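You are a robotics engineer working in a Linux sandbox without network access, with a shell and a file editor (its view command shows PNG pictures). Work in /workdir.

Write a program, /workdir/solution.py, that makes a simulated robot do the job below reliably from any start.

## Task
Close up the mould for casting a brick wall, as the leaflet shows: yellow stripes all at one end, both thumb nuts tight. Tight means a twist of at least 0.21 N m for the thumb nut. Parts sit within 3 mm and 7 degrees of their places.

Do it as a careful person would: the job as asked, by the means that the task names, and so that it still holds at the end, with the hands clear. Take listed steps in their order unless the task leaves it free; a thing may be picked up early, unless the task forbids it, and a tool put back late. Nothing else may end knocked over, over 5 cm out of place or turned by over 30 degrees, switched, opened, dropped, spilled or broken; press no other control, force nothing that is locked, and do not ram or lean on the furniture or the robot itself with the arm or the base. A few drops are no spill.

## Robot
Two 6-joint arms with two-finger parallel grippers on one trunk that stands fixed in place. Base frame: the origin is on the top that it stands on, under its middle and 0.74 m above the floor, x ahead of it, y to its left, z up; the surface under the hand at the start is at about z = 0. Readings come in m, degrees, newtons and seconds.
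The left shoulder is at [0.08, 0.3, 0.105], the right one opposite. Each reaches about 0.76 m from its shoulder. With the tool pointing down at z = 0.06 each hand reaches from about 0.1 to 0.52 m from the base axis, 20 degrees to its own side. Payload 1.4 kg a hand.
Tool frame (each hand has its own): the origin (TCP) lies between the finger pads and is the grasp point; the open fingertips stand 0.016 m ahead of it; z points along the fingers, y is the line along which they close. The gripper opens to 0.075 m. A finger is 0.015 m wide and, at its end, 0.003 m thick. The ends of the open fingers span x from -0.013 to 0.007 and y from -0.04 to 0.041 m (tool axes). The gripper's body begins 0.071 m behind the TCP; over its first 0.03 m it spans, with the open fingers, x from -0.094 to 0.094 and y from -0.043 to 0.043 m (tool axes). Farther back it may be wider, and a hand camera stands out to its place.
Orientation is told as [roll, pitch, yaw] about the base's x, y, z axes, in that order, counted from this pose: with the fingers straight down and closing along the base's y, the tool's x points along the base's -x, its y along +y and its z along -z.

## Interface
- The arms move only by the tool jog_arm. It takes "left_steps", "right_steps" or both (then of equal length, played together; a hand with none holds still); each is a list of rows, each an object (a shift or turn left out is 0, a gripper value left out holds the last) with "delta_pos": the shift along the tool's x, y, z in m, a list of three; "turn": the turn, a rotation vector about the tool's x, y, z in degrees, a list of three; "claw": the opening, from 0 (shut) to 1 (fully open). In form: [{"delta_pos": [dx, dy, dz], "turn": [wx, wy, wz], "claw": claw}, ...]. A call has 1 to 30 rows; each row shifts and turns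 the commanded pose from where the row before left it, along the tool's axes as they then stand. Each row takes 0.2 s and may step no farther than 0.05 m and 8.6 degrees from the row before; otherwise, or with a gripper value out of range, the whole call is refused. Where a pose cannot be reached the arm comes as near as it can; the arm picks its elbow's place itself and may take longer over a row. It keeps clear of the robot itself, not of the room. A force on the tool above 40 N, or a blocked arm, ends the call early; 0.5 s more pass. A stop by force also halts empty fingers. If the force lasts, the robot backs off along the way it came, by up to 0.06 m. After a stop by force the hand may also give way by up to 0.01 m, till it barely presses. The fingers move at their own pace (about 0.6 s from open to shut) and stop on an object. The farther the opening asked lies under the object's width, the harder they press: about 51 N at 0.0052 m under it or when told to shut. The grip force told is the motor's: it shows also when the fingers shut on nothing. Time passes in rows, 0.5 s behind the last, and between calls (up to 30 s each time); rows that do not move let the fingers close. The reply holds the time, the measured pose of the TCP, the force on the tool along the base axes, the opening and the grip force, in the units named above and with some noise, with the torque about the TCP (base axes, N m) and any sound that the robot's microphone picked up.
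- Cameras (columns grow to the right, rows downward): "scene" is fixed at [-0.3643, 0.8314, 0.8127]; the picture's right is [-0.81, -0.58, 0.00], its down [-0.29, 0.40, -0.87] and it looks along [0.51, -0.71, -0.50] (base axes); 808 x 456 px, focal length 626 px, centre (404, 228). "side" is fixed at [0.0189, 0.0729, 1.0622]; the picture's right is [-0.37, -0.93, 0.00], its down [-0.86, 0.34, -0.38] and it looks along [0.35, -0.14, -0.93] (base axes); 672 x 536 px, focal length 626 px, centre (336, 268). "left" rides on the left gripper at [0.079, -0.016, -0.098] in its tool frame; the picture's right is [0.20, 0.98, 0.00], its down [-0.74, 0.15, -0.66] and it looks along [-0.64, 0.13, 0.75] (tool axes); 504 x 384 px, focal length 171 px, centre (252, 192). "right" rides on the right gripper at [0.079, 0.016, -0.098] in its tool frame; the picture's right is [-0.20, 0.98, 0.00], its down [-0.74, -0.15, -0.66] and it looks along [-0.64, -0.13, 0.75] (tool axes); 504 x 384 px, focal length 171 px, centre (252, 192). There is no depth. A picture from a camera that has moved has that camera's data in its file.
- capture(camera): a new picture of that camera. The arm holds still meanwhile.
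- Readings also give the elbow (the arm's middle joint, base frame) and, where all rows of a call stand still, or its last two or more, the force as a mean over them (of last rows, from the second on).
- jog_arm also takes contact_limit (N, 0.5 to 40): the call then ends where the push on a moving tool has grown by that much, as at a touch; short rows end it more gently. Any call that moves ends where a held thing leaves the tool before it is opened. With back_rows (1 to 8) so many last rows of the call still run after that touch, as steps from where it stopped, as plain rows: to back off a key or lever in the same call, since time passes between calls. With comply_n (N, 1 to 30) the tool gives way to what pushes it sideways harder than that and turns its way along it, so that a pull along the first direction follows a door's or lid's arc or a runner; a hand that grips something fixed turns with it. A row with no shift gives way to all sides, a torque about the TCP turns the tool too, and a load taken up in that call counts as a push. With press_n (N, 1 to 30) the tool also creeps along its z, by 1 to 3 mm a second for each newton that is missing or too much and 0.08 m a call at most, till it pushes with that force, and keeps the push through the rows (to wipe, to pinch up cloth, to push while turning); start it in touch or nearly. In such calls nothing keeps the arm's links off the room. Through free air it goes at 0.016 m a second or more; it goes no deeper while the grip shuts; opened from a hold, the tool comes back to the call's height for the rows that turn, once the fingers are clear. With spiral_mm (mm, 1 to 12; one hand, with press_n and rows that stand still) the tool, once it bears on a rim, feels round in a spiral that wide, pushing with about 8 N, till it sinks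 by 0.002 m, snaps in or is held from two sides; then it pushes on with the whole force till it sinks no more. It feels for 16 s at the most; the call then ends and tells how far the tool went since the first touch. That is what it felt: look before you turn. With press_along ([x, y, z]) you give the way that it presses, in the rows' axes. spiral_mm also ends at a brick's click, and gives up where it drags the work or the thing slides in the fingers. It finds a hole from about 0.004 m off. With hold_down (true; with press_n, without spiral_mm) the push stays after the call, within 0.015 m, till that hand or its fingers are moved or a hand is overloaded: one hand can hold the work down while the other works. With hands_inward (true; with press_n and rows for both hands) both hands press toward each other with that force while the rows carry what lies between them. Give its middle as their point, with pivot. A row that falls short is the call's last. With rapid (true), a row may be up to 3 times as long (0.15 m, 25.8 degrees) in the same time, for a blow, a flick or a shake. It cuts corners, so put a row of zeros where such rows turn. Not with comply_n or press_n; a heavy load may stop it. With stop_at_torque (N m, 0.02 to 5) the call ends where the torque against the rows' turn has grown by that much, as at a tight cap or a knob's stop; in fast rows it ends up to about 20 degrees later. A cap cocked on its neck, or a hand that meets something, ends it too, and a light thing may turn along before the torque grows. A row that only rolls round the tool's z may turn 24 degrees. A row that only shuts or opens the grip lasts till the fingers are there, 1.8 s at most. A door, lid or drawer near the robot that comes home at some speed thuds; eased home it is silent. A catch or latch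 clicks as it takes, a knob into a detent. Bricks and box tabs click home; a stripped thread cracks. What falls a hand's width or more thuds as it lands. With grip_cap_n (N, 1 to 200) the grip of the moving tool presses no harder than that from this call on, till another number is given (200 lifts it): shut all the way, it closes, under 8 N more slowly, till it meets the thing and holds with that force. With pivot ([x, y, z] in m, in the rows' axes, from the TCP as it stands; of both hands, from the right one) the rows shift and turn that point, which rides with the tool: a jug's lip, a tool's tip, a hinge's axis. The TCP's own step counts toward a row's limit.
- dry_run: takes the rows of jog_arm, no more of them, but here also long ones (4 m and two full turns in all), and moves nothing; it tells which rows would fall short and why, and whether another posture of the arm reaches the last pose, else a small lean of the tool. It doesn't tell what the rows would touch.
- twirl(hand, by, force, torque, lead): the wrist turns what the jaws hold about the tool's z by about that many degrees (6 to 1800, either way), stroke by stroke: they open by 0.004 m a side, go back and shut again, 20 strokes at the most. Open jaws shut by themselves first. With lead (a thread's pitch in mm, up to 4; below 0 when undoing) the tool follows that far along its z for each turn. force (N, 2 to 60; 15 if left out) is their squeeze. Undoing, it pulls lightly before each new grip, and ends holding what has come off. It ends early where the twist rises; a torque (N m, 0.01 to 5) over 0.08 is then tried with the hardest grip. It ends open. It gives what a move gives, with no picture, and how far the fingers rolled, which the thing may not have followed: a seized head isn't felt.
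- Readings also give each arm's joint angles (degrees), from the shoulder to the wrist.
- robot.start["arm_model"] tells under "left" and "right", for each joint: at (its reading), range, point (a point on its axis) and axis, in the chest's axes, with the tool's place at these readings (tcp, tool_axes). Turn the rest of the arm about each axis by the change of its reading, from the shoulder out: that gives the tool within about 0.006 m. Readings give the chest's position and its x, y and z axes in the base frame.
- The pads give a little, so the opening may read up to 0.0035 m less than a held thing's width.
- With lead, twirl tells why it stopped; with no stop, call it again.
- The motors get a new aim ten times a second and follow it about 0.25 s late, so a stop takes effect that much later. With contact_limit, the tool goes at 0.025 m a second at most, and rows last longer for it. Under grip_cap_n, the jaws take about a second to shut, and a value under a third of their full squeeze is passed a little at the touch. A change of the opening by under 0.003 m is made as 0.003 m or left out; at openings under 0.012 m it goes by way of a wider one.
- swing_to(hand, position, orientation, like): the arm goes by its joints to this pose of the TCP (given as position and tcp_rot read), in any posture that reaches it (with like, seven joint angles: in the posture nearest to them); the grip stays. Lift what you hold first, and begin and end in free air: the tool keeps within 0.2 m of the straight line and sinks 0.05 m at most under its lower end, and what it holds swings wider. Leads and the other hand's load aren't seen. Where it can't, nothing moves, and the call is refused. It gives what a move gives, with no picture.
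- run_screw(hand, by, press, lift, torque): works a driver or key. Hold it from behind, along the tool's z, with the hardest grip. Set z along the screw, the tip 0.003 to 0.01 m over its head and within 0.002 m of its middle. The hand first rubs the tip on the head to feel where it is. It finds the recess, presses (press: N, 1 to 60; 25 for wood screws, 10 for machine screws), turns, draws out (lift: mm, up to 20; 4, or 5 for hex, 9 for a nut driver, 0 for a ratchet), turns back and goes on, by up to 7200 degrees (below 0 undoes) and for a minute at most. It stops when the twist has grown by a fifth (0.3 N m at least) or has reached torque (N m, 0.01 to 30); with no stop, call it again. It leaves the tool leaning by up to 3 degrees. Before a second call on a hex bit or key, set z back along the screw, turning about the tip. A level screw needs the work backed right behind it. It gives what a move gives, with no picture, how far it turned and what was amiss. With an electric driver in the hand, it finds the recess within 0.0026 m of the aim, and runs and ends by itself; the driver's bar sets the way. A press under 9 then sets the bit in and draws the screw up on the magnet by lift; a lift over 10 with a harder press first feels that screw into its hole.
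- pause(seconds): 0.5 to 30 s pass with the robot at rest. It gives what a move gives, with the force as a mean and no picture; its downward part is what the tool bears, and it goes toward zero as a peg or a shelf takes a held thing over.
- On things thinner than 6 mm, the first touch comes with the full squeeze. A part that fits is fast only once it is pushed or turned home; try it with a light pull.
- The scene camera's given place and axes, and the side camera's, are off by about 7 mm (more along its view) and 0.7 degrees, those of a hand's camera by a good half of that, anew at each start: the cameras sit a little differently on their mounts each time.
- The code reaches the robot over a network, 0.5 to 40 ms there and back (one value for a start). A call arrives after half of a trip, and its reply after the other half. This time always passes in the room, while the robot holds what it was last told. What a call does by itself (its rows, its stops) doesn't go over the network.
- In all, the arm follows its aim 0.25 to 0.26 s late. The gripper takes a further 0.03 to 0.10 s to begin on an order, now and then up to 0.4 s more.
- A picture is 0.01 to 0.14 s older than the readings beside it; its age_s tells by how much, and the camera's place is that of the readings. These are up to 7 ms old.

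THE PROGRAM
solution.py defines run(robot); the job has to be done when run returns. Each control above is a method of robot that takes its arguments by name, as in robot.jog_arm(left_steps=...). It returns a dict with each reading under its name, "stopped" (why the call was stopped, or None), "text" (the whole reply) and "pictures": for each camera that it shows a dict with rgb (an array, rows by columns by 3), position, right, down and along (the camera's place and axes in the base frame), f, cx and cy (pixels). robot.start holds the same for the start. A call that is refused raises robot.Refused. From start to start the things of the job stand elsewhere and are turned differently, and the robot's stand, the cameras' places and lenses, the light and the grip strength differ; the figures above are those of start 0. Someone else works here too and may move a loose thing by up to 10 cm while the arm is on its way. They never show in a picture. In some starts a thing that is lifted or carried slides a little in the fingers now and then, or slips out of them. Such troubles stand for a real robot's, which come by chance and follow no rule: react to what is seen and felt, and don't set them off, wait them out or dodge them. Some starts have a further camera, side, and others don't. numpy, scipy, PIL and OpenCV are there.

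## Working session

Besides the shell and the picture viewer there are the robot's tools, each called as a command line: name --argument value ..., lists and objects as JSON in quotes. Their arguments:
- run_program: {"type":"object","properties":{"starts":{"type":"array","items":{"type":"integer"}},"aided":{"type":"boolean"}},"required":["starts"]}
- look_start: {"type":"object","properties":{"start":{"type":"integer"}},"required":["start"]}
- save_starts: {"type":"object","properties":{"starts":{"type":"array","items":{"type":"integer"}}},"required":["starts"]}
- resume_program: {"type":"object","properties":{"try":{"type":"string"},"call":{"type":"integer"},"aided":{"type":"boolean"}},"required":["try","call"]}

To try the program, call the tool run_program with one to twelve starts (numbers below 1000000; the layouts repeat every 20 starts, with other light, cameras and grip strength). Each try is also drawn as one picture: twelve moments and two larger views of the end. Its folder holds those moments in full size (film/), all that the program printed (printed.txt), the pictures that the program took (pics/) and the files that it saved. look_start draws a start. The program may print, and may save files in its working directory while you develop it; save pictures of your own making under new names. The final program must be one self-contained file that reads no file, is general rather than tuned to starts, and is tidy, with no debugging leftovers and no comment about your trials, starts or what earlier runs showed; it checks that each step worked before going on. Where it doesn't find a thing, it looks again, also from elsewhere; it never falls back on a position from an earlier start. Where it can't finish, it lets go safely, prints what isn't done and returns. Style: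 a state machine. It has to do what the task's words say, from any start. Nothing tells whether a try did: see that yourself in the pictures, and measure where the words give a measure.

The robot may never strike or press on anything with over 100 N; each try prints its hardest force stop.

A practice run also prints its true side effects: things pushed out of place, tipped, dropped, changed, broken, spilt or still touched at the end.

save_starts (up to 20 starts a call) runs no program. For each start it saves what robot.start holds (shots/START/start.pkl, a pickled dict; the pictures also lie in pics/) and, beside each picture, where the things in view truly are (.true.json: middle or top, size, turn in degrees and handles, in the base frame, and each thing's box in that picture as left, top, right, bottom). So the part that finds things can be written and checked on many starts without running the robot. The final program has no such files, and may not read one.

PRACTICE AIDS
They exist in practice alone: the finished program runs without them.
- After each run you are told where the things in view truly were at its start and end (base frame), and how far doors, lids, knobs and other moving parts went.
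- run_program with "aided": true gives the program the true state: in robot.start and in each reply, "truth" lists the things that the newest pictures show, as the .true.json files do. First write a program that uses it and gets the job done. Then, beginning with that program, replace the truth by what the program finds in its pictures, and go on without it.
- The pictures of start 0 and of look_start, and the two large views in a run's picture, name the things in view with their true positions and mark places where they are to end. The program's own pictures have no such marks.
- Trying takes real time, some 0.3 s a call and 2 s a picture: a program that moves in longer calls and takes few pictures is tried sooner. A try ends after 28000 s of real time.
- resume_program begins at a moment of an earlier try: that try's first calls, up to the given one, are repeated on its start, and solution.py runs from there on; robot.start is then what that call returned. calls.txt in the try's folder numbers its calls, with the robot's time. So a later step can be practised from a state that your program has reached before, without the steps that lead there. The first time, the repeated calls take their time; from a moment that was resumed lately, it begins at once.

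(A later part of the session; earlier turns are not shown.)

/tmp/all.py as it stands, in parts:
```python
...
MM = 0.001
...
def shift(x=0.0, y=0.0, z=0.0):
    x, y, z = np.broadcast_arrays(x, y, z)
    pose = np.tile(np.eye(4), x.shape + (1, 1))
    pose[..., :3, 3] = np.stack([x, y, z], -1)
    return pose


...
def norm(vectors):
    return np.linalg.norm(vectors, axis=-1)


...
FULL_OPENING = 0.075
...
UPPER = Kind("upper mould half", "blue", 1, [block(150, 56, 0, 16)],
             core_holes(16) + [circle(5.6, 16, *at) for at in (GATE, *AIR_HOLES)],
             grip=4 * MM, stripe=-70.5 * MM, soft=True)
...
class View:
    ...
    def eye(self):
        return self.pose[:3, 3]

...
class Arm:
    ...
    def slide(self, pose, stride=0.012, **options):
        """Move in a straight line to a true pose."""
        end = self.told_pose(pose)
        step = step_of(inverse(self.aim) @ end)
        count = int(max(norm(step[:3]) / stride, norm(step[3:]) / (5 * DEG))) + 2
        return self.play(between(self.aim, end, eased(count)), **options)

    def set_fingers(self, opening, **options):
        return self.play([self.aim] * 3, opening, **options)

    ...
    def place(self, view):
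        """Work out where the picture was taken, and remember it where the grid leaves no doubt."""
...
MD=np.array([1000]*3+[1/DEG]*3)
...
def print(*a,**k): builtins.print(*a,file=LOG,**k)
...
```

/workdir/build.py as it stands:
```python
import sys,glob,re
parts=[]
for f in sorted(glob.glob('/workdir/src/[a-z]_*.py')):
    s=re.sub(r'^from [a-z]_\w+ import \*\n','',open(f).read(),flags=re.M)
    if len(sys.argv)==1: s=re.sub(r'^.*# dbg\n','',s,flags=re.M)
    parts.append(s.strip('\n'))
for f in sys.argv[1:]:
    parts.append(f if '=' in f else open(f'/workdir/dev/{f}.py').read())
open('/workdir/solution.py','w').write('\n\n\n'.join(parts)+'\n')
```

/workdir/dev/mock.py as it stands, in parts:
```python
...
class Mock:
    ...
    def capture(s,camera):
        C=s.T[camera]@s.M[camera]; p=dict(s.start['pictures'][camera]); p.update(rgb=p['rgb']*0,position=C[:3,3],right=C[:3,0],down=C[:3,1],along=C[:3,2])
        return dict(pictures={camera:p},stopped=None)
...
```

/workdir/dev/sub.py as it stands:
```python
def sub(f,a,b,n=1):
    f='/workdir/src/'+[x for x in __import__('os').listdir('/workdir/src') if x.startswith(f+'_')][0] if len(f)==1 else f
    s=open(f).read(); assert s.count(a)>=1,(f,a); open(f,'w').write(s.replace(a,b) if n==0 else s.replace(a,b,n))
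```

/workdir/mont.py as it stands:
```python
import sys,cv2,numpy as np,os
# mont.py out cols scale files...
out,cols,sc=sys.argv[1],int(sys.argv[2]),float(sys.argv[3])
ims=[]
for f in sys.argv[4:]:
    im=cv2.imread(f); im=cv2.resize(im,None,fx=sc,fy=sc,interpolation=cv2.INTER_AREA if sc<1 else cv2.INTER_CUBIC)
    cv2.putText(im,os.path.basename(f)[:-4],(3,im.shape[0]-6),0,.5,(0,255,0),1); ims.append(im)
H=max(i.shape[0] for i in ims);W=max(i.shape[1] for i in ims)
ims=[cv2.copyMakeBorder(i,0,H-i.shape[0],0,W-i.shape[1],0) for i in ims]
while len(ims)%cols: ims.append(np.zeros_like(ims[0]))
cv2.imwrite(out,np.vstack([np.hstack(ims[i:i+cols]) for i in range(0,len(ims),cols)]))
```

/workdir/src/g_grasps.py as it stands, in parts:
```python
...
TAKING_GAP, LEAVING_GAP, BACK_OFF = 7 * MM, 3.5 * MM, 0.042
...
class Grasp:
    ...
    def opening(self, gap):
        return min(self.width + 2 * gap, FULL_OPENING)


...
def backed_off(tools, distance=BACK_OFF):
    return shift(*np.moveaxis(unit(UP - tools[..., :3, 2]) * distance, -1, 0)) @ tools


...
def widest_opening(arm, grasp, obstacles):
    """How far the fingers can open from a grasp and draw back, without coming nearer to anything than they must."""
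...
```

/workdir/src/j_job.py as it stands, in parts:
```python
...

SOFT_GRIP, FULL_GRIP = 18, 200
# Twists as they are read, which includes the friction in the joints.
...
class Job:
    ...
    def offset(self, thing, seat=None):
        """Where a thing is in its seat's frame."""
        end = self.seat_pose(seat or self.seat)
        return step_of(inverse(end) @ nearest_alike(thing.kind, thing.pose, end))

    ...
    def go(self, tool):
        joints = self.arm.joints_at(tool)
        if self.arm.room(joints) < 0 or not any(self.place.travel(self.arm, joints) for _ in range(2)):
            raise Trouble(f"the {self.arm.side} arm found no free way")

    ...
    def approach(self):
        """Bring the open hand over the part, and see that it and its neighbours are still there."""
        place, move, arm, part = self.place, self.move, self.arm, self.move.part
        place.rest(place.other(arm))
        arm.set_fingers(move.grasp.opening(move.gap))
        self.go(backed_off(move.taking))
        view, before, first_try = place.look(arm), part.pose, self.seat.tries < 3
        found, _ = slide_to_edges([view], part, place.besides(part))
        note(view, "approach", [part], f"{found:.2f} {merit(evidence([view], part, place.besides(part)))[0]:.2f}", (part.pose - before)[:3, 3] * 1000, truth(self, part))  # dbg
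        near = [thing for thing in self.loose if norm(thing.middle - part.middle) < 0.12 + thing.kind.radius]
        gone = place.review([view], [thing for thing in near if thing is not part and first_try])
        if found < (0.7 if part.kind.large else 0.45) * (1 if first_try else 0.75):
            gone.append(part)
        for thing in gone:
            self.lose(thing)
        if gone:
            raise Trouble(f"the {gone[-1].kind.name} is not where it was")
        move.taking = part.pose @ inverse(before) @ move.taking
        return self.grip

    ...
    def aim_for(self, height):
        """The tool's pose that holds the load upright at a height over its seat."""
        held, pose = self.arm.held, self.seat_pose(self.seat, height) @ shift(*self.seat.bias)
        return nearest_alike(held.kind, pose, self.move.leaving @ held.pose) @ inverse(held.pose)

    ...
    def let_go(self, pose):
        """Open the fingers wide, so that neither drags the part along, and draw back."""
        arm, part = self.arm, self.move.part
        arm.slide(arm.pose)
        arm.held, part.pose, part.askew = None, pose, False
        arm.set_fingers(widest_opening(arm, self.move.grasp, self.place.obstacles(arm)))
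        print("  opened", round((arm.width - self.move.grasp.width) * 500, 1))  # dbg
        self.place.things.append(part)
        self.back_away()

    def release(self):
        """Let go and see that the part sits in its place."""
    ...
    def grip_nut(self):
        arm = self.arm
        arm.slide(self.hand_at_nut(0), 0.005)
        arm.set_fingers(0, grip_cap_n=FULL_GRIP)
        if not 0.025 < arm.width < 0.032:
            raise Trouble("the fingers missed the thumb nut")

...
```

```bash
cd /workdir && grep -v '^\[' runs/059_start341/log.txt | cut -c1-200; python3 mont.py /tmp/m.png 3 1.1 runs/059_start341/im/{a0,b0,b1,b2,b3,b4}.png
```

```text
a0 pos [ 311.4 -116.2   60.1] rot [2.6, -18.3, -83.9] w 0.0626 F [1.7, 0.3, -0.3] T [0.03, -0.06, 0.0] 0.5
      lower mould half [ 308.0 -108.0   18.0] -85.0 0
      window core [308.0 -72.0  27.0] -85.0 1
      door core [254.0 197.0  20.0] 89.0 82
      window core [293.0 -86.0  33.0] 21.0 95
      round vent core [ 310.0 -188.0   32.0] -98.0 53
      upper mould half [ 326.0 -123.0   62.0] -72.0 118
b0 pos [ 308.5 -113.2   61.2] rot [1.8, -17.5, -83.5] w 0.0626 F [0.1, 2.0, -0.1] T [-0.01, -0.02, 0.0] 0.2
      lower mould half [ 308.0 -108.0   18.0] -85.0 0
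      window core [308.0 -72.0  26.0] -85.0 0
      door core [152.0 232.0  13.0] 57.0 0
      window core [293.0 -86.0  33.0] 21.0 95
      round vent core [ 306.0 -222.0   19.0] 112.0 90
      upper mould half [ 325.0 -124.0   62.0] -72.0 116
b1 pos [ 309.1 -113.0   65.4] rot [1.8, -17.9, -83.5] w 0.0626 F [1.0, -1.8, -0.4] T [0.03, 0.02, 0.01] 0.6
      lower mould half [ 308.0 -108.0   18.0] -85.0 0
      window core [308.0 -72.0  26.0] -85.0 0
      door core [152.0 232.0  13.0] 57.0 0
      window core [293.0 -86.0  33.0] 21.0 95
      round vent core [ 304.0 -218.0   19.0] 112.0 90
      upper mould half [ 325.0 -124.0   62.0] -72.0 116
b2 pos [ 310.8 -115.8   76.1] rot [2.4, -18.6, -83.6] w 0.0626 F [0.1, 1.5, -0.1] T [-0.04, -0.01, 0.0] 0.1
      lower mould half [ 308.0 -108.0   18.0] -85.0 0
      window core [308.0 -72.0  26.0] -85.0 0
      door core [152.0 232.0  13.0] 57.0 0
      window core [293.0 -87.0  33.0] 21.0 95
      round vent core [ 304.0 -218.0   19.0] 112.0 90
      upper mould half [ 326.0 -123.0   62.0] -72.0 118
b3 pos [ 311.8 -111.0   85.4] rot [2.7, -18.3, -83.9] w 0.0626 F [-1.5, 3.2, -0.5] T [0.01, -0.01, 0.06] 0.0
      lower mould half [ 308.0 -108.0   18.0] -85.0 0
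      window core [308.0 -72.0  27.0] -85.0 0
      door core [152.0 232.0  13.0] 57.0 0
      window core [293.0 -87.0  33.0] 21.0 95
      round vent core [ 304.0 -218.0   19.0] 112.0 90
      upper mould half [ 327.0 -123.0   62.0] -72.0 121
b4 pos [ 311.0 -109.3  100.6] rot [3.0, -18.3, -84.1] w 0.0626 F [-0.6, 0.8, -1.1] T [0.0, -0.02, 0.04] 0.1
      lower mould half [ 308.0 -108.0   18.0] -85.0 0
      door core [152.0 232.0  13.0] 57.0 0
      window core [293.0 -87.0  33.0] 21.0 95
      round vent core [ 304.0 -218.0   19.0] 112.0 90
      upper mould half [ 328.0 -123.0   61.0] -72.0 123
END 215 calls 339.3 s; real 8 MB 92 cpu 1
```

View /tmp/m.png

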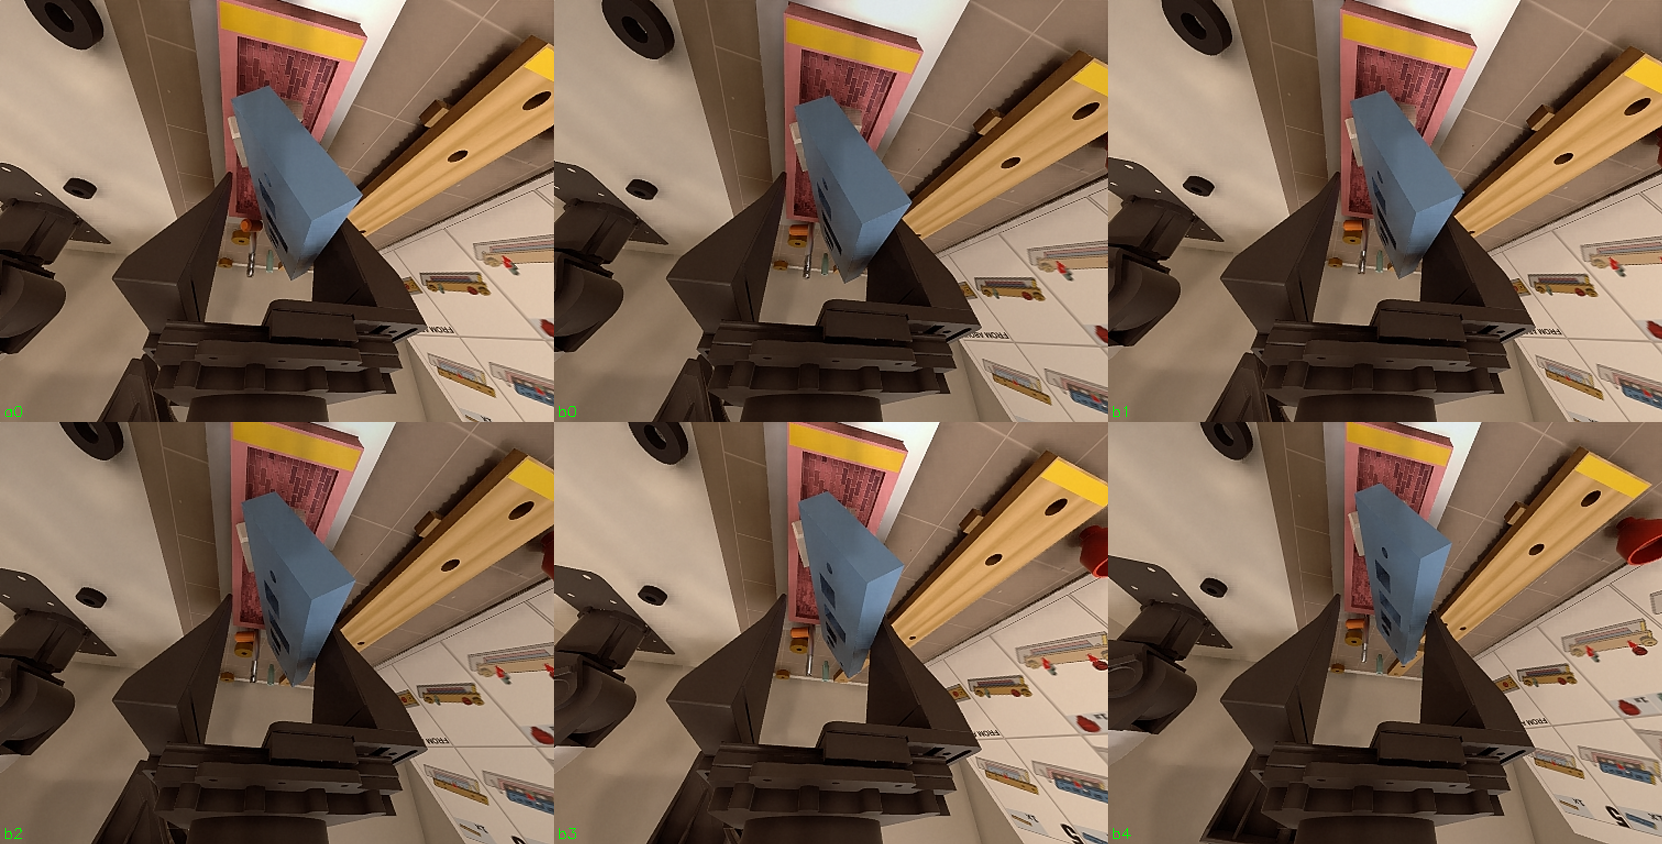

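```bash
cd /workdir && cat > dev/t341d.py <<'E'
def START(job):
    for arm in job.place.arms:
        arm.reply=job.robot.start; arm.aim=arm.reading; arm.claw=0; arm.correction=np.eye(4)
    arm=job.arm; arm.held=None; r=job.robot
    def show(tag):
        rep=r.capture(camera='left'); q=arm.reply
        T={t['name']:t for t in rep.get('truth') or []}; u=T.get('upper mould half',{})
        print(tag,'pos',np.array(q['left_position'])*1000,'w',q['left_grip_width'],'F',q['left_force'],q['left_gripper_force'],'| upper',np.array(u.get('centre',[0]*3))*1000,u.get('tilt'),[round(t['centre'][2]*1000) for t in rep.get('truth') or [] if 'core' in t['name']])
        return u.get('tilt',99)>3
    q=arm.reply; print('start pos',np.array(q['left_position'])*1000,'w',q['left_grip_width'],'F',q['left_force'],q['left_gripper_force'])
    home=arm.pose
    arm.set_fingers(job.move.grasp.opening(LEAVING_GAP))
    if show('first'): return
    rng=np.random.default_rng(1)
    for k in range(40):
        arm.slide(home); arm.set_fingers(0,grip_cap_n=SOFT_GRIP); w=arm.width
        arm.slide(shift(*rng.normal(0,1.2*MM,2),-rng.uniform(0,4)*MM)@home,0.002,pressing=True); f=arm.force
        arm.slide(arm.pose); w2=arm.width
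        arm.set_fingers(job.move.grasp.opening(LEAVING_GAP))
        if show(f'{k} w {w*1000:.1f} {w2*1000:.1f} {f}'): return
E
python3 build.py wrap 'RESUME=("055_start341",204)' t341d
```

```text
(no output)
```

resume_program --try "054_start341" --call 195 --aided true

```text
start 341: the program ran to its end; ended at 334 s after 2 calls; force stops 0; side effects: wm upper is still touched; picture: runs/060_start341/film.png
truly, at the start (base frame, m): mould clamp base middle [0.308, -0.109, 0.04], turned -85.0 degrees; lower mould half middle [0.264, 0.063, 0.009], turned 177.0 degrees; window core middle [0.124, -0.094, 0.013], turned -8.0 degrees; door core middle [0.089, 0.099, 0.013], turned 150.0 degrees; window core middle [0.271, 0.216, 0.013], turned -81.0 degrees; round vent core middle [0.308, 0.144, 0.013], turned -50.0 degrees; upper mould half middle [0.457, 0.1, 0.008], turned -68.0 degrees; plywood clamp plate middle [0.43, -0.125, 0.015], turned -90.0 degrees; pressure collar middle [0.205, -0.066, 0.005], turned 132.0 degrees; pressure collar middle [0.138, -0.216, 0.005], turned 129.0 degrees; pouring cup middle [0.495, -0.036, 0.018], turned 127.0 degrees; air riser middle [0.475, -0.363, 0.019], turned 119.0 degrees; air riser middle [0.368, -0.338, 0.019], turned 135.0 degrees; thumb nut middle [0.31, -0.275, 0.008], turned 89.0 degrees; thumb nut middle [0.293, -0.417, 0.008], turned -100.0 degrees; slate roof middle [0.43, 0.335, 0.026], turned -90.0 degrees
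truly, at the end (base frame, m): mould clamp base middle [0.308, -0.109, 0.04], turned -85.0 degrees; lower mould half middle [0.308, -0.108, 0.018], turned -85.0 degrees; window core middle [0.308, -0.072, 0.027], turned -85.0 degrees; door core middle [0.252, 0.203, 0.019], turned 139.0 degrees; window core middle [0.293, -0.086, 0.033], turned 21.0 degrees; round vent core middle [0.309, -0.189, 0.03], turned -102.0 degrees; upper mould half middle [0.326, -0.123, 0.062], turned -72.0 degrees; plywood clamp plate middle [0.43, -0.125, 0.015], turned -90.0 degrees; pressure collar middle [0.205, -0.066, 0.005], turned 132.0 degrees; pressure collar middle [0.138, -0.216, 0.005], turned 129.0 degrees; pouring cup middle [0.495, -0.036, 0.018], turned 127.0 degrees; air riser middle [0.475, -0.363, 0.019], turned 119.0 degrees; air riser middle [0.368, -0.338, 0.019], turned 135.0 degrees; thumb nut middle [0.31, -0.275, 0.008], turned 89.0 degrees; thumb nut middle [0.293, -0.417, 0.008], turned -100.0 degrees; mould leaflet middle [0.639, -0.12, 0.133], turned -90.0 degrees
```

```bash
cd /workdir && cut -c1-220 runs/060_start341/log.txt
```

```text
start pos [ 304.5 -112.3   55.9] w 0.0545 F [1.1, 0.9, -1.8] 15.4
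   [text] 205 heard: thud
first pos [ 311.4 -116.2   60.0] w 0.0626 F [0.9, -0.1, 1.4] 0.3 | upper [ 326.0 -123.0   62.0] 118 [27, 20, 33, 32]
END 206 calls 333.7 s; real 2 MB 91 cpu 0
```

```bash
cd /workdir && cat > dev/t341e.py <<'E'
def START(job):
    for arm in job.place.arms:
        arm.reply=job.robot.start; arm.aim=arm.reading; arm.claw=0; arm.correction=np.eye(4)
    arm=job.arm; arm.held=None; r=job.robot
    def show(tag):
        rep=r.capture(camera='left'); q=arm.reply
        T={t['name']:t for t in rep.get('truth') or []}; u=T.get('upper mould half',{})
        builtins.print(tag,'pos',np.array(q['left_position'])*1000,'w',q['left_grip_width'],'F',q['left_force'],q['left_gripper_force'],'| upper',np.array(u.get('centre',[0]*3))*1000,u.get('tilt'),[round(t['centre'][2]*1000) for t in rep.get('truth') or [] if 'core' in t['name']])
        return u.get('tilt',99)>3
    exec(VARIANT)
E
python3 build.py wrap 'RESUME=("055_start341",204)' t341e 'VARIANT="arm.set_fingers(0.075); show(1)"'
```

```text
(no output)
```

resume_program --try "054_start341" --call 195 --aided true

```text
start 341: the program ran to its end; ended at 334 s after 2 calls; force stops 0; side effects: wm lower is still touched; wm upper is still touched; picture: runs/061_start341/film.png
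truly, at the start (base frame, m): mould clamp base middle [0.308, -0.109, 0.04], turned -85.0 degrees; lower mould half middle [0.264, 0.063, 0.009], turned 177.0 degrees; window core middle [0.124, -0.094, 0.013], turned -8.0 degrees; door core middle [0.089, 0.099, 0.013], turned 150.0 degrees; window core middle [0.271, 0.216, 0.013], turned -81.0 degrees; round vent core middle [0.308, 0.144, 0.013], turned -50.0 degrees; upper mould half middle [0.457, 0.1, 0.008], turned -68.0 degrees; plywood clamp plate middle [0.43, -0.125, 0.015], turned -90.0 degrees; pressure collar middle [0.205, -0.066, 0.005], turned 132.0 degrees; pressure collar middle [0.138, -0.216, 0.005], turned 129.0 degrees; pouring cup middle [0.495, -0.036, 0.018], turned 127.0 degrees; air riser middle [0.475, -0.363, 0.019], turned 119.0 degrees; air riser middle [0.368, -0.338, 0.019], turned 135.0 degrees; thumb nut middle [0.31, -0.275, 0.008], turned 89.0 degrees; thumb nut middle [0.293, -0.417, 0.008], turned -100.0 degrees; slate roof middle [0.43, 0.335, 0.026], turned -90.0 degrees
truly, at the end (base frame, m): mould clamp base middle [0.309, -0.109, 0.04], turned -85.0 degrees; lower mould half middle [0.304, -0.109, 0.034], turned -85.0 degrees; window core middle [0.316, -0.072, 0.043], turned -123.0 degrees; door core middle [0.318, -0.101, 0.043], turned -89.0 degrees; window core middle [0.318, -0.127, 0.039], turned -83.0 degrees; round vent core middle [0.318, -0.152, 0.04], turned -129.0 degrees; upper mould half middle [0.325, -0.113, 0.063], turned -85.0 degrees; plywood clamp plate middle [0.43, -0.125, 0.015], turned -90.0 degrees; pressure collar middle [0.205, -0.066, 0.005], turned 132.0 degrees; pressure collar middle [0.138, -0.216, 0.005], turned 129.0 degrees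; pouring cup middle [0.495, -0.036, 0.018], turned 127.0 degrees; air riser middle [0.475, -0.363, 0.019], turned 119.0 degrees; air riser middle [0.368, -0.338, 0.019], turned 135.0 degrees; thumb nut middle [0.31, -0.275, 0.008], turned 89.0 degrees; thumb nut middle [0.293, -0.417, 0.008], turned -100.0 degrees; mould leaflet middle [0.639, -0.12, 0.133], turned -90.0 degrees
1 pos [ 309.5 -115.2   57.7] w 0.0748 F [1.6, -1.8, 0.5] 1.2 | upper [ 325.0 -113.0   63.0] 35 [43, 43, 39]
```

```bash
cd /workdir && python3 build.py wrap 'RESUME=("055_start341",204)' t341e 'VARIANT="arm.set_fingers(0,grip_cap_n=9); show(0); arm.set_fingers(0,grip_cap_n=3); show(1); arm.set_fingers(0.063); show(2)"'
```

```text
(no output)
```

resume_program --try "054_start341" --call 195 --aided true

```text
start 341: the program ran to its end; ended at 336 s after 6 calls; force stops 0; side effects: none; picture: runs/062_start341/film.png
truly, at the start (base frame, m): mould clamp base middle [0.308, -0.109, 0.04], turned -85.0 degrees; lower mould half middle [0.264, 0.063, 0.009], turned 177.0 degrees; window core middle [0.124, -0.094, 0.013], turned -8.0 degrees; door core middle [0.089, 0.099, 0.013], turned 150.0 degrees; window core middle [0.271, 0.216, 0.013], turned -81.0 degrees; round vent core middle [0.308, 0.144, 0.013], turned -50.0 degrees; upper mould half middle [0.457, 0.1, 0.008], turned -68.0 degrees; plywood clamp plate middle [0.43, -0.125, 0.015], turned -90.0 degrees; pressure collar middle [0.205, -0.066, 0.005], turned 132.0 degrees; pressure collar middle [0.138, -0.216, 0.005], turned 129.0 degrees; pouring cup middle [0.495, -0.036, 0.018], turned 127.0 degrees; air riser middle [0.475, -0.363, 0.019], turned 119.0 degrees; air riser middle [0.368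, -0.338, 0.019], turned 135.0 degrees; thumb nut middle [0.31, -0.275, 0.008], turned 89.0 degrees; thumb nut middle [0.293, -0.417, 0.008], turned -100.0 degrees; slate roof middle [0.43, 0.335, 0.026], turned -90.0 degrees
truly, at the end (base frame, m): mould clamp base middle [0.308, -0.109, 0.04], turned -85.0 degrees; lower mould half middle [0.308, -0.109, 0.018], turned -85.0 degrees; window core middle [0.308, -0.073, 0.027], turned -85.0 degrees; door core middle [0.304, -0.101, 0.027], turned -85.0 degrees; window core middle [0.314, -0.128, 0.027], turned -85.0 degrees; upper mould half middle [0.308, -0.109, 0.035], turned -85.0 degrees; plywood clamp plate middle [0.43, -0.125, 0.015], turned -90.0 degrees; pressure collar middle [0.205, -0.066, 0.005], turned 132.0 degrees; pressure collar middle [0.138, -0.216, 0.005], turned 129.0 degrees; pouring cup middle [0.495, -0.036, 0.018], turned 127.0 degrees; air riser middle [0.475, -0.363, 0.019], turned 119.0 degrees; air riser middle [0.368, -0.338, 0.019], turned 135.0 degrees; thumb nut middle [0.31, -0.275, 0.008], turned 89.0 degrees; thumb nut middle [0.293, -0.417, 0.008], turned -100.0 degrees; mould leaflet middle [0.639, -0.12, 0.133], turned -90.0 degrees; grooved timber post middle [0.31, 0.277, 0.041], turned -90.0 degrees
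0 pos [ 304.7 -112.3   56.2] w 0.0548 F [-0.3, 0.0, -1.4] 11.1 | upper [ 308.0 -109.0   35.0] 0 [27, 27, 27]
1 pos [ 305.0 -112.0   56.1] w 0.0554 F [1.8, -0.9, 1.1] 7.1 | upper [ 308.0 -109.0   35.0] 0 [27, 27, 27]
2 pos [ 305.8 -113.5   57.5] w 0.0632 F [0.7, -0.1, -0.2] 0.1 | upper [ 308.0 -109.0   35.0] 0 [27, 27, 27]
```

```bash
cd /workdir && python3 build.py wrap 'RESUME=("055_start341",204)' t341e 'VARIANT="arm.set_fingers(0); show(0); arm.set_fingers(0.063); show(2)"'
```

```text
(no output)
```

resume_program --try "054_start341" --call 195 --aided true

```text
start 341: the program ran to its end; ended at 335 s after 4 calls; force stops 0; side effects: none; picture: runs/063_start341/film.png
truly, at the start (base frame, m): mould clamp base middle [0.308, -0.109, 0.04], turned -85.0 degrees; lower mould half middle [0.264, 0.063, 0.009], turned 177.0 degrees; window core middle [0.124, -0.094, 0.013], turned -8.0 degrees; door core middle [0.089, 0.099, 0.013], turned 150.0 degrees; window core middle [0.271, 0.216, 0.013], turned -81.0 degrees; round vent core middle [0.308, 0.144, 0.013], turned -50.0 degrees; upper mould half middle [0.457, 0.1, 0.008], turned -68.0 degrees; plywood clamp plate middle [0.43, -0.125, 0.015], turned -90.0 degrees; pressure collar middle [0.205, -0.066, 0.005], turned 132.0 degrees; pressure collar middle [0.138, -0.216, 0.005], turned 129.0 degrees; pouring cup middle [0.495, -0.036, 0.018], turned 127.0 degrees; air riser middle [0.475, -0.363, 0.019], turned 119.0 degrees; air riser middle [0.368, -0.338, 0.019], turned 135.0 degrees; thumb nut middle [0.31, -0.275, 0.008], turned 89.0 degrees; thumb nut middle [0.293, -0.417, 0.008], turned -100.0 degrees; slate roof middle [0.43, 0.335, 0.026], turned -90.0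 degrees
truly, at the end (base frame, m): mould clamp base middle [0.308, -0.109, 0.04], turned -85.0 degrees; lower mould half middle [0.308, -0.109, 0.018], turned -85.0 degrees; window core middle [0.308, -0.073, 0.027], turned -85.0 degrees; door core middle [0.304, -0.101, 0.027], turned -85.0 degrees; window core middle [0.314, -0.128, 0.027], turned -85.0 degrees; upper mould half middle [0.308, -0.109, 0.035], turned -85.0 degrees; plywood clamp plate middle [0.43, -0.125, 0.015], turned -90.0 degrees; pressure collar middle [0.205, -0.066, 0.005], turned 132.0 degrees; pressure collar middle [0.138, -0.216, 0.005], turned 129.0 degrees; pouring cup middle [0.495, -0.036, 0.018], turned 127.0 degrees; air riser middle [0.475, -0.363, 0.019], turned 119.0 degrees; air riser middle [0.368, -0.338, 0.019], turned 135.0 degrees; thumb nut middle [0.31, -0.275, 0.008], turned 89.0 degrees; thumb nut middle [0.293, -0.417, 0.008], turned -100.0 degrees; mould leaflet middle [0.639, -0.12, 0.133], turned -90.0 degrees; grooved timber post middle [0.31, 0.277, 0.041], turned -90.0 degrees
0 pos [ 304.8 -112.3   56.1] w 0.0545 F [-1.4, 0.4, -1.1] 14.8 | upper [ 308.0 -109.0   35.0] 0 [27, 27, 27]
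2 pos [ 305.7 -112.6   55.5] w 0.0626 F [0.7, -2.3, 0.3] 0.0 | upper [ 308.0 -109.0   35.0] 0 [27, 27, 27]
```

```bash
cd /workdir && cat > dev/t341f.py <<'E'
def START(job):
    for arm in job.place.arms:
        arm.reply=job.robot.start; arm.aim=arm.reading; arm.claw=0; arm.correction=np.eye(4)
    arm=job.arm; arm.held=None; r=job.robot
    def state():
        rep=r.capture(camera='left')
        T={t['name']:t for t in rep.get('truth') or []}; u=T.get('upper mould half',{})
        return np.array(u.get('centre',[0]*3))*1000,u.get('tilt',99)
    home=arm.pose
    arm.set_fingers(0,grip_cap_n=3); arm.set_fingers(0.063)
    rng=np.random.default_rng(SEED); jumps=[]
    for k in range(COUNT):
        arm.slide(home); arm.set_fingers(0,grip_cap_n=SOFT_GRIP); w=arm.width
        arm.slide(shift(*rng.normal(0,1.2*MM,2),-rng.uniform(0,4)*MM)@home,0.002,pressing=True); f=arm.force
        arm.slide(arm.pose); w2=arm.width; before=arm.pose
        if GENTLE: arm.set_fingers(0,grip_cap_n=3)
        w3=arm.width
        arm.set_fingers(0.063); heard='heard' in arm.reply['text']
        jumps.append(norm((arm.pose-before)[:3,3])*1000)
        print(k,'w %.1f %.1f %.1f'%(w*1000,w2*1000,w3*1000),f,'jump %.1f'%jumps[-1],heard)
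        if heard or jumps[-1]>4.5 or k%10==9:
            c,t=state(); print('    ',c,t)
            if t>3 or abs(c[2]-35)>1.5: builtins.print('UPSET at',k,c,t); break
    builtins.print('cycles',k+1,'jumps',np.percentile(jumps,(50,90,100)))
E
python3 build.py wrap 'RESUME=("055_start341",204)' t341f 'GENTLE,COUNT,SEED=False,200,1'
```

```text
(no output)
```

resume_program --try "054_start341" --call 195 --aided true

```text
start 341: the program ran to its end; ended at 1539 s after 1022 calls; force stops 0; side effects: none; picture: runs/064_start341/film.png
truly, at the start (base frame, m): mould clamp base middle [0.308, -0.109, 0.04], turned -85.0 degrees; lower mould half middle [0.264, 0.063, 0.009], turned 177.0 degrees; window core middle [0.124, -0.094, 0.013], turned -8.0 degrees; door core middle [0.089, 0.099, 0.013], turned 150.0 degrees; window core middle [0.271, 0.216, 0.013], turned -81.0 degrees; round vent core middle [0.308, 0.144, 0.013], turned -50.0 degrees; upper mould half middle [0.457, 0.1, 0.008], turned -68.0 degrees; plywood clamp plate middle [0.43, -0.125, 0.015], turned -90.0 degrees; pressure collar middle [0.205, -0.066, 0.005], turned 132.0 degrees; pressure collar middle [0.138, -0.216, 0.005], turned 129.0 degrees; pouring cup middle [0.495, -0.036, 0.018], turned 127.0 degrees; air riser middle [0.475, -0.363, 0.019], turned 119.0 degrees; air riser middle [0.368, -0.338, 0.019], turned 135.0 degrees; thumb nut middle [0.31, -0.275, 0.008], turned 89.0 degrees; thumb nut middle [0.293, -0.417, 0.008], turned -100.0 degrees; slate roof middle [0.43, 0.335, 0.026], turned -90.0 degrees
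truly, at the end (base frame, m): mould clamp base middle [0.308, -0.109, 0.04], turned -85.0 degrees; lower mould half middle [0.309, -0.109, 0.018], turned -85.0 degrees; window core middle [0.309, -0.073, 0.027], turned -84.0 degrees; door core middle [0.305, -0.102, 0.027], turned -84.0 degrees; window core middle [0.315, -0.129, 0.027], turned -84.0 degrees; upper mould half middle [0.309, -0.11, 0.035], turned -84.0 degrees; plywood clamp plate middle [0.43, -0.125, 0.015], turned -90.0 degrees; pressure collar middle [0.205, -0.066, 0.005], turned 132.0 degrees; pressure collar middle [0.138, -0.216, 0.005], turned 129.0 degrees; pouring cup middle [0.495, -0.036, 0.018], turned 127.0 degrees; air riser middle [0.475, -0.363, 0.019], turned 119.0 degrees; air riser middle [0.368, -0.338, 0.019], turned 135.0 degrees; thumb nut middle [0.31, -0.275, 0.008], turned 89.0 degrees; thumb nut middle [0.293, -0.417, 0.008], turned -100.0 degrees; mould leaflet middle [0.639, -0.12, 0.133], turned -90.0 degrees; grooved timber post middle [0.31, 0.277, 0.041], turned -90.0 degrees
cycles 200 jumps [0.7 1.4 3.1]
```

```bash
cd /workdir && python3 - <<'E'
exec(open('/workdir/dev/sub.py').read())
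sub('j','''        """Open the fingers wide, so that neither drags the part along, and draw back."""
''','''        """Let a squashed part spread gently, open the fingers well clear of it, and draw back."""
''')
sub('j','''        arm.set_fingers(widest_opening(''','''        if part.kind.soft:
            arm.set_fingers(0, grip_cap_n=SLACK_GRIP)
        arm.set_fingers(widest_opening(''')
sub('j','SOFT_GRIP, FULL_GRIP = 18, 200','SLACK_GRIP, SOFT_GRIP, FULL_GRIP = 3, 18, 200')
sub('j','''        arm.set_fingers(0)
        self.go(backed_off(shove.start))''','''        arm.set_fingers(0, grip_cap_n=FULL_GRIP)
        self.go(backed_off(shove.start))''')
E
cat > dev/t341g.py <<'E'
def START(job):
    for arm in job.place.arms:
        arm.reply=job.robot.start; arm.aim=arm.reading; arm.claw=0 if arm is job.arm else arm.width/FULL_OPENING; arm.correction=np.eye(4)
    arm=job.arm; r=job.robot
    job.release(); builtins.print('seated',bool(job.seat.part),arm.width)
    for w in (.02,.046,.075,.03):
        t=r.t; arm.set_fingers(w); builtins.print(w,arm.width,round(r.t-t,1))
E
python3 build.py wrap 'RESUME=("055_start341",204)' t341g
```

```text
(no output)
```

resume_program --try "054_start341" --call 194 --aided true

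```text
start 341: the program ran to its end; ended at 348 s after 9 calls; force stops 0; side effects: none; picture: runs/065_start341/film.png
truly, at the start (base frame, m): mould clamp base middle [0.308, -0.109, 0.04], turned -85.0 degrees; lower mould half middle [0.264, 0.063, 0.009], turned 177.0 degrees; window core middle [0.124, -0.094, 0.013], turned -8.0 degrees; door core middle [0.089, 0.099, 0.013], turned 150.0 degrees; window core middle [0.271, 0.216, 0.013], turned -81.0 degrees; round vent core middle [0.308, 0.144, 0.013], turned -50.0 degrees; upper mould half middle [0.457, 0.1, 0.008], turned -68.0 degrees; plywood clamp plate middle [0.43, -0.125, 0.015], turned -90.0 degrees; pressure collar middle [0.205, -0.066, 0.005], turned 132.0 degrees; pressure collar middle [0.138, -0.216, 0.005], turned 129.0 degrees; pouring cup middle [0.495, -0.036, 0.018], turned 127.0 degrees; air riser middle [0.475, -0.363, 0.019], turned 119.0 degrees; air riser middle [0.368, -0.338, 0.019], turned 135.0 degrees; thumb nut middle [0.31, -0.275, 0.008], turned 89.0 degrees; thumb nut middle [0.293, -0.417, 0.008], turned -100.0 degrees; slate roof middle [0.43, 0.335, 0.026], turned -90.0 degrees
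truly, at the end (base frame, m): mould clamp base middle [0.308, -0.109, 0.04], turned -85.0 degrees; lower mould half middle [0.308, -0.109, 0.018], turned -85.0 degrees; window core middle [0.308, -0.073, 0.027], turned -85.0 degrees; door core middle [0.304, -0.101, 0.027], turned -85.0 degrees; window core middle [0.314, -0.128, 0.027], turned -85.0 degrees; upper mould half middle [0.308, -0.109, 0.035], turned -85.0 degrees; plywood clamp plate middle [0.43, -0.125, 0.015], turned -90.0 degrees; pressure collar middle [0.205, -0.066, 0.005], turned 132.0 degrees; pressure collar middle [0.138, -0.216, 0.005], turned 129.0 degrees; pouring cup middle [0.495, -0.036, 0.018], turned 127.0 degrees; air riser middle [0.475, -0.363, 0.019], turned 119.0 degrees; air riser middle [0.368, -0.338, 0.019], turned 135.0 degrees; thumb nut middle [0.31, -0.275, 0.008], turned 89.0 degrees; thumb nut middle [0.293, -0.417, 0.008], turned -100.0 degrees; mould leaflet middle [0.639, -0.12, 0.133], turned -90.0 degrees; grooved timber post middle [0.31, 0.277, 0.041], turned -90.0 degrees
seated True 0.0751
0.02 0.0211 4.8
0.046 0.0459 1.3
0.075 0.0751 1.4
0.03 0.0289 3.9
```

```bash
cd /workdir && python3 - <<'E'
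exec(open('/workdir/dev/sub.py').read())
sub('j','''        arm.set_fingers(move.grasp.opening(move.gap))
        self.go(backed_off(move.taking))''','''        arm.set_fingers(move.grasp.opening(move.gap), grip_cap_n=FULL_GRIP)
        self.go(backed_off(move.taking))''')
E
cat > dev/tamiss.py <<'E'
_engage=Job.engage
def engage_(self):
    if self.seat.kind is UPPER and not self.__dict__.get('spoilt'):
        self.spoilt=True; arm=self.arm
        d=RNG.uniform(0,7); off=shift(5*MM*np.cos(d),5*MM*np.sin(d))
        arm.slide(off@self.aim_for(self.seat.depth+3*MM),0.004); arm.slide(off@self.aim_for(self.seat.depth-1*MM),0.002,contact_limit=6)
        print('INJECT amiss',self.offset(arm.load)*MD)
        return self.release
    return _engage(self)
engage_.__name__='engage'; Job.engage=engage_
E
python3 build.py wrap 'STOP=lambda job,s: job.seat.kind is COLLAR' tamiss
```

```text
(no output)
```

run_program --starts '[361,366,372]' --aided true

```text
start 361: the program ran to its end; ended at 529 s after 458 calls; force stops 0; side effects: none; picture: runs/066_start361/film.png
truly, at the start (base frame, m): mould clamp base middle [0.308, -0.109, 0.04], turned -85.0 degrees; lower mould half middle [0.264, 0.063, 0.009], turned 177.0 degrees; window core middle [0.124, -0.094, 0.013], turned -8.0 degrees; door core middle [0.089, 0.099, 0.013], turned 150.0 degrees; window core middle [0.271, 0.216, 0.013], turned -81.0 degrees; round vent core middle [0.308, 0.144, 0.013], turned -50.0 degrees; upper mould half middle [0.457, 0.1, 0.008], turned -68.0 degrees; plywood clamp plate middle [0.43, -0.125, 0.015], turned -90.0 degrees; pressure collar middle [0.205, -0.066, 0.005], turned 132.0 degrees; pressure collar middle [0.138, -0.216, 0.005],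 turned 129.0 degrees; pouring cup middle [0.495, -0.036, 0.018], turned 127.0 degrees; air riser middle [0.475, -0.363, 0.019], turned 119.0 degrees; air riser middle [0.368, -0.338, 0.019], turned 135.0 degrees; thumb nut middle [0.31, -0.275, 0.008], turned 89.0 degrees; thumb nut middle [0.293, -0.417, 0.008], turned -100.0 degrees; slate roof middle [0.43, 0.335, 0.026], turned -90.0 degrees
truly, at the end (base frame, m): mould clamp base middle [0.308, -0.109, 0.04], turned -85.0 degrees; lower mould half middle [0.308, -0.109, 0.018], turned -85.0 degrees; window core middle [0.309, -0.072, 0.027], turned -85.0 degrees; door core middle [0.305, -0.101, 0.027], turned -85.0 degrees; window core middle [0.314, -0.128, 0.027], turned -85.0 degrees; upper mould half middle [0.309, -0.108, 0.035], turned -85.0 degrees; plywood clamp plate middle [0.308, -0.109, 0.048], turned -85.0 degrees; pressure collar middle [0.205, -0.066, 0.005], turned 132.0 degrees; pressure collar middle [0.138, -0.216, 0.005], turned 129.0 degrees; pouring cup middle [0.495, -0.036, 0.018], turned 127.0 degrees; air riser middle [0.475, -0.363, 0.019], turned 119.0 degrees; air riser middle [0.368, -0.338, 0.019], turned 135.0 degrees; thumb nut middle [0.31, -0.275, 0.008], turned 89.0 degrees; thumb nut middle [0.293, -0.417, 0.008], turned -100.0 degrees; grooved timber post middle [0.26, 0.325, 0.041], turned -90.0 degrees; grooved timber post middle [0.26, 0.373, 0.041], turned -90.0 degrees

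start 366: the program ran to its end; ended at 494 s after 374 calls; force stops 0; side effects: none; picture: runs/066_start366/film.png
truly, at the start (base frame, m): mould clamp base middle [0.293, -0.234, 0.04], turned -89.0 degrees; lower mould half middle [0.142, -0.079, 0.009], turned -74.0 degrees; window core middle [0.283, 0.003, 0.013], turned 30.0 degrees; door core middle [0.37, -0.138, 0.013], turned -11.0 degrees; window core middle [0.173, 0.033, 0.013], turned -41.0 degrees; round vent core middle [0.225, -0.223, 0.013], turned -146.0 degrees; upper mould half middle [0.435, 0.014, 0.008], turned -98.0 degrees; plywood clamp plate middle [0.43, -0.225, 0.015], turned -90.0 degrees; pressure collar middle [0.195, -0.38, 0.005], turned -16.0 degrees; pouring cup middle [0.359, -0.44, 0.018], turned -17.0 degrees; air riser middle [0.219, -0.18, 0.019], turned -175.0 degrees; air riser middle [0.346, -0.485, 0.019], turned -70.0 degrees; thumb nut middle [0.293, -0.393, 0.008], turned -113.0 degrees; thumb nut middle [0.303, -0.466, 0.008], turned -24.0 degrees; slate roof middle [0.43, 0.235, 0.026], turned -90.0 degrees; grooved timber post middle [0.31, 0.273, 0.041], turned -90.0 degrees
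truly, at the end (base frame, m): mould clamp base middle [0.293, -0.234, 0.04], turned -89.0 degrees; lower mould half middle [0.293, -0.234, 0.018], turned -89.0 degrees; window core middle [0.297, -0.255, 0.027], turned 91.0 degrees; door core middle [0.29, -0.227, 0.027], turned 91.0 degrees; window core middle [0.296, -0.199, 0.027], turned -89.0 degrees; round vent core middle [0.3, -0.278, 0.027], turned 147.0 degrees; upper mould half middle [0.294, -0.235, 0.035], turned -89.0 degrees; plywood clamp plate middle [0.293, -0.235, 0.048], turned -89.0 degrees; pressure collar middle [0.195, -0.38, 0.005], turned -16.0 degrees; pouring cup middle [0.359, -0.44, 0.018], turned -17.0 degrees; air riser middle [0.219, -0.18, 0.019], turned -175.0 degrees; air riser middle [0.346, -0.485, 0.019], turned -70.0 degrees; thumb nut middle [0.293, -0.393, 0.008], turned -113.0 degrees; thumb nut middle [0.303, -0.466, 0.008], turned -24.0 degrees; grooved timber post middle [0.26, 0.273, 0.041], turned -90.0 degrees; grooved timber post middle [0.31, 0.273, 0.041], turned -90.0 degrees

start 372: the program ran to its end; ended at 569 s after 317 calls; force stops 0; side effects: none; picture: runs/066_start372/film.png
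truly, at the start (base frame, m): mould clamp base middle [0.163, -0.056, 0.04], turned -106.0 degrees; lower mould half middle [0.183, 0.202, 0.009], turned 161.0 degrees; window core middle [0.276, -0.021, 0.013], turned -107.0 degrees; door core middle [0.554, 0.146, 0.013], turned 156.0 degrees; window core middle [0.288, -0.116, 0.013], turned -18.0 degrees; round vent core middle [0.429, 0.068, 0.013], turned 1.0 degrees; upper mould half middle [0.395, 0.147, 0.008], turned -12.0 degrees; plywood clamp plate middle [0.43, -0.125, 0.015], turned -90.0 degrees; pressure collar middle [0.483, -0.359, 0.005], turned 160.0 degrees; pressure collar middle [0.362, -0.099, 0.005], turned -76.0 degrees; pouring cup middle [0.232, -0.314, 0.018], turned 72.0 degrees; air riser middle [0.187, -0.324, 0.019], turned 175.0 degrees; air riser middle [0.369, -0.166, 0.019], turned 116.0 degrees; thumb nut middle [0.328, -0.213, 0.008], turned 134.0 degrees; thumb nut middle [0.258, -0.223, 0.008], turned -53.0 degrees; slate roof middle [0.43, 0.335, 0.026], turned -90.0 degrees
truly, at the end (base frame, m): mould clamp base middle [0.163, -0.056, 0.04], turned -106.0 degrees; lower mould half middle [0.163, -0.056, 0.018], turned -106.0 degrees; window core middle [0.161, -0.077, 0.027], turned -106.0 degrees; door core middle [0.162, -0.048, 0.027], turned -106.0 degrees; window core middle [0.176, -0.023, 0.027], turned -106.0 degrees; round vent core middle [0.156, -0.099, 0.027], turned 12.0 degrees; upper mould half middle [0.163, -0.056, 0.035], turned -106.0 degrees; plywood clamp plate middle [0.163, -0.057, 0.048], turned -106.0 degrees; pressure collar middle [0.483, -0.359, 0.005], turned 160.0 degrees; pressure collar middle [0.362, -0.099, 0.005], turned -76.0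 degrees; pouring cup middle [0.232, -0.314, 0.018], turned 72.0 degrees; air riser middle [0.187, -0.324, 0.019], turned 175.0 degrees; air riser middle [0.369, -0.166, 0.019], turned 116.0 degrees; thumb nut middle [0.328, -0.213, 0.008], turned 134.0 degrees; thumb nut middle [0.258, -0.223, 0.008], turned -53.0 degrees; grooved timber post middle [0.26, 0.325, 0.041], turned -90.0 degrees
```

```bash
cd /workdir && for d in runs/066*; do echo "## $d"; sed -n '/released/,$p' $d/log.txt | grep -E '^==|Trouble|INJECT|gone|confirm|searched|review (window|door|vent)|EXC|heard|END' | sed 's/  */ /g' | cut -c1-130 | tail -32; done
```

```text
## runs/066_start361
== window core right 0.1 lean 0 
== vent core right 0.6 lean 22 
== window core right 3.5 lean 30 
== door core right 1.2 lean 0 
 review window core 3 0.74 132 0.60 0.82
 review vent core 3 0.87 156 0.74 1.00
 review window core 3 0.75 195 0.62 1.00
 review door core 3 0.76 200 0.68 1.00
== upper mould half left 0.6 lean 15 
INJECT amiss [-2.4 -4.3 11.4 -0.0 -0.0 0.0]
Trouble: the upper mould half may not sit in its place.
 confirm 359 upper mould half [ 69.7 -292.2 45.7] 0.25 0.56 -> 0.98 1.28 True 5 T[ 0.3 -0.8 0.3] 5
== uncover right 0.6 [ -38.8 -136.6 0.0]
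 review window core 3 0.74 148 0.59 0.58
 review vent core 3 0.84 109 0.72 0.90
 review window core 3 0.69 131 0.62 0.67
 review door core 3 0.79 181 0.67 0.97
== upper mould half right 0.7 lean 0 
== clamp plate right 0.3 lean 8 
END 458 calls 529.0 s; real 616 MB 436 cpu 102
## runs/066_start366
== window core right 0.0 lean 0 
== vent core right 0.1 lean 0 
== window core right 0.4 lean 0 
== door core right 1.0 lean 0 
 review window core 3 0.79 179 0.61 0.83
 review vent core 3 0.92 143 0.75 1.00
 review window core 3 0.79 188 0.64 0.91
 review door core 3 0.82 245 0.70 0.98
== upper mould half right 0.2 lean 8 
INJECT amiss [-4.3 3.3 11.9 0.0 0.0 -0.1]
Trouble: the upper mould half may not sit in its place.
 confirm 280 upper mould half [ 61.0 -314.0 46.6] 0.23 0.57 -> 0.98 1.33 True 0 T[ 0.0 -1.0 0.4] 0
== uncover right 0.1 [ 29.2 -100.9 0.0]
 review window core 3 0.79 183 0.60 0.58
 review vent core 3 0.84 156 0.66 0.96
 review window core 3 0.70 195 0.57 0.64
 review door core 3 0.83 217 0.67 0.88
== upper mould half right 0.2 lean 8 
== clamp plate right 0.1 lean 0 
END 374 calls 494.4 s; real 599 MB 426 cpu 98
## runs/066_start372
== window core right 0.1 lean 0 
== vent core left 0.4 lean 8 
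== window core right 0.3 lean 0 
== door core left 5.5 lean 30 relay
== door core right 1.0 lean 0 
 review window core 3 0.79 189 0.60 0.35
 review vent core 3 0.88 201 0.75 0.93
 review window core 3 0.78 216 0.63 0.47
 review door core 3 0.78 277 0.64 1.00
== upper mould half left 0.4 lean 8 
INJECT amiss [ 4.7 2.7 12.1 -0.1 -0.1 -0.0]
Trouble: the upper mould half may not sit in its place.
 confirm 248 upper mould half [ -70.2 -245.3 46.4] 0.22 0.67 -> 0.96 1.34 True 0 T[ 0.2 -0.7 0.6] 0
== uncover right 0.0 [ 66.5 -192.3 0.0]
 review window core 3 0.78 171 0.63 0.65
 review vent core 3 0.84 169 0.74 0.92
 review window core 3 0.75 186 0.64 0.91
 review door core 3 0.74 236 0.64 1.00
== upper mould half right 0.4 lean 8 
== clamp plate right 0.1 lean 8 
END 317 calls 568.9 s; real 607 MB 405 cpu 104
```

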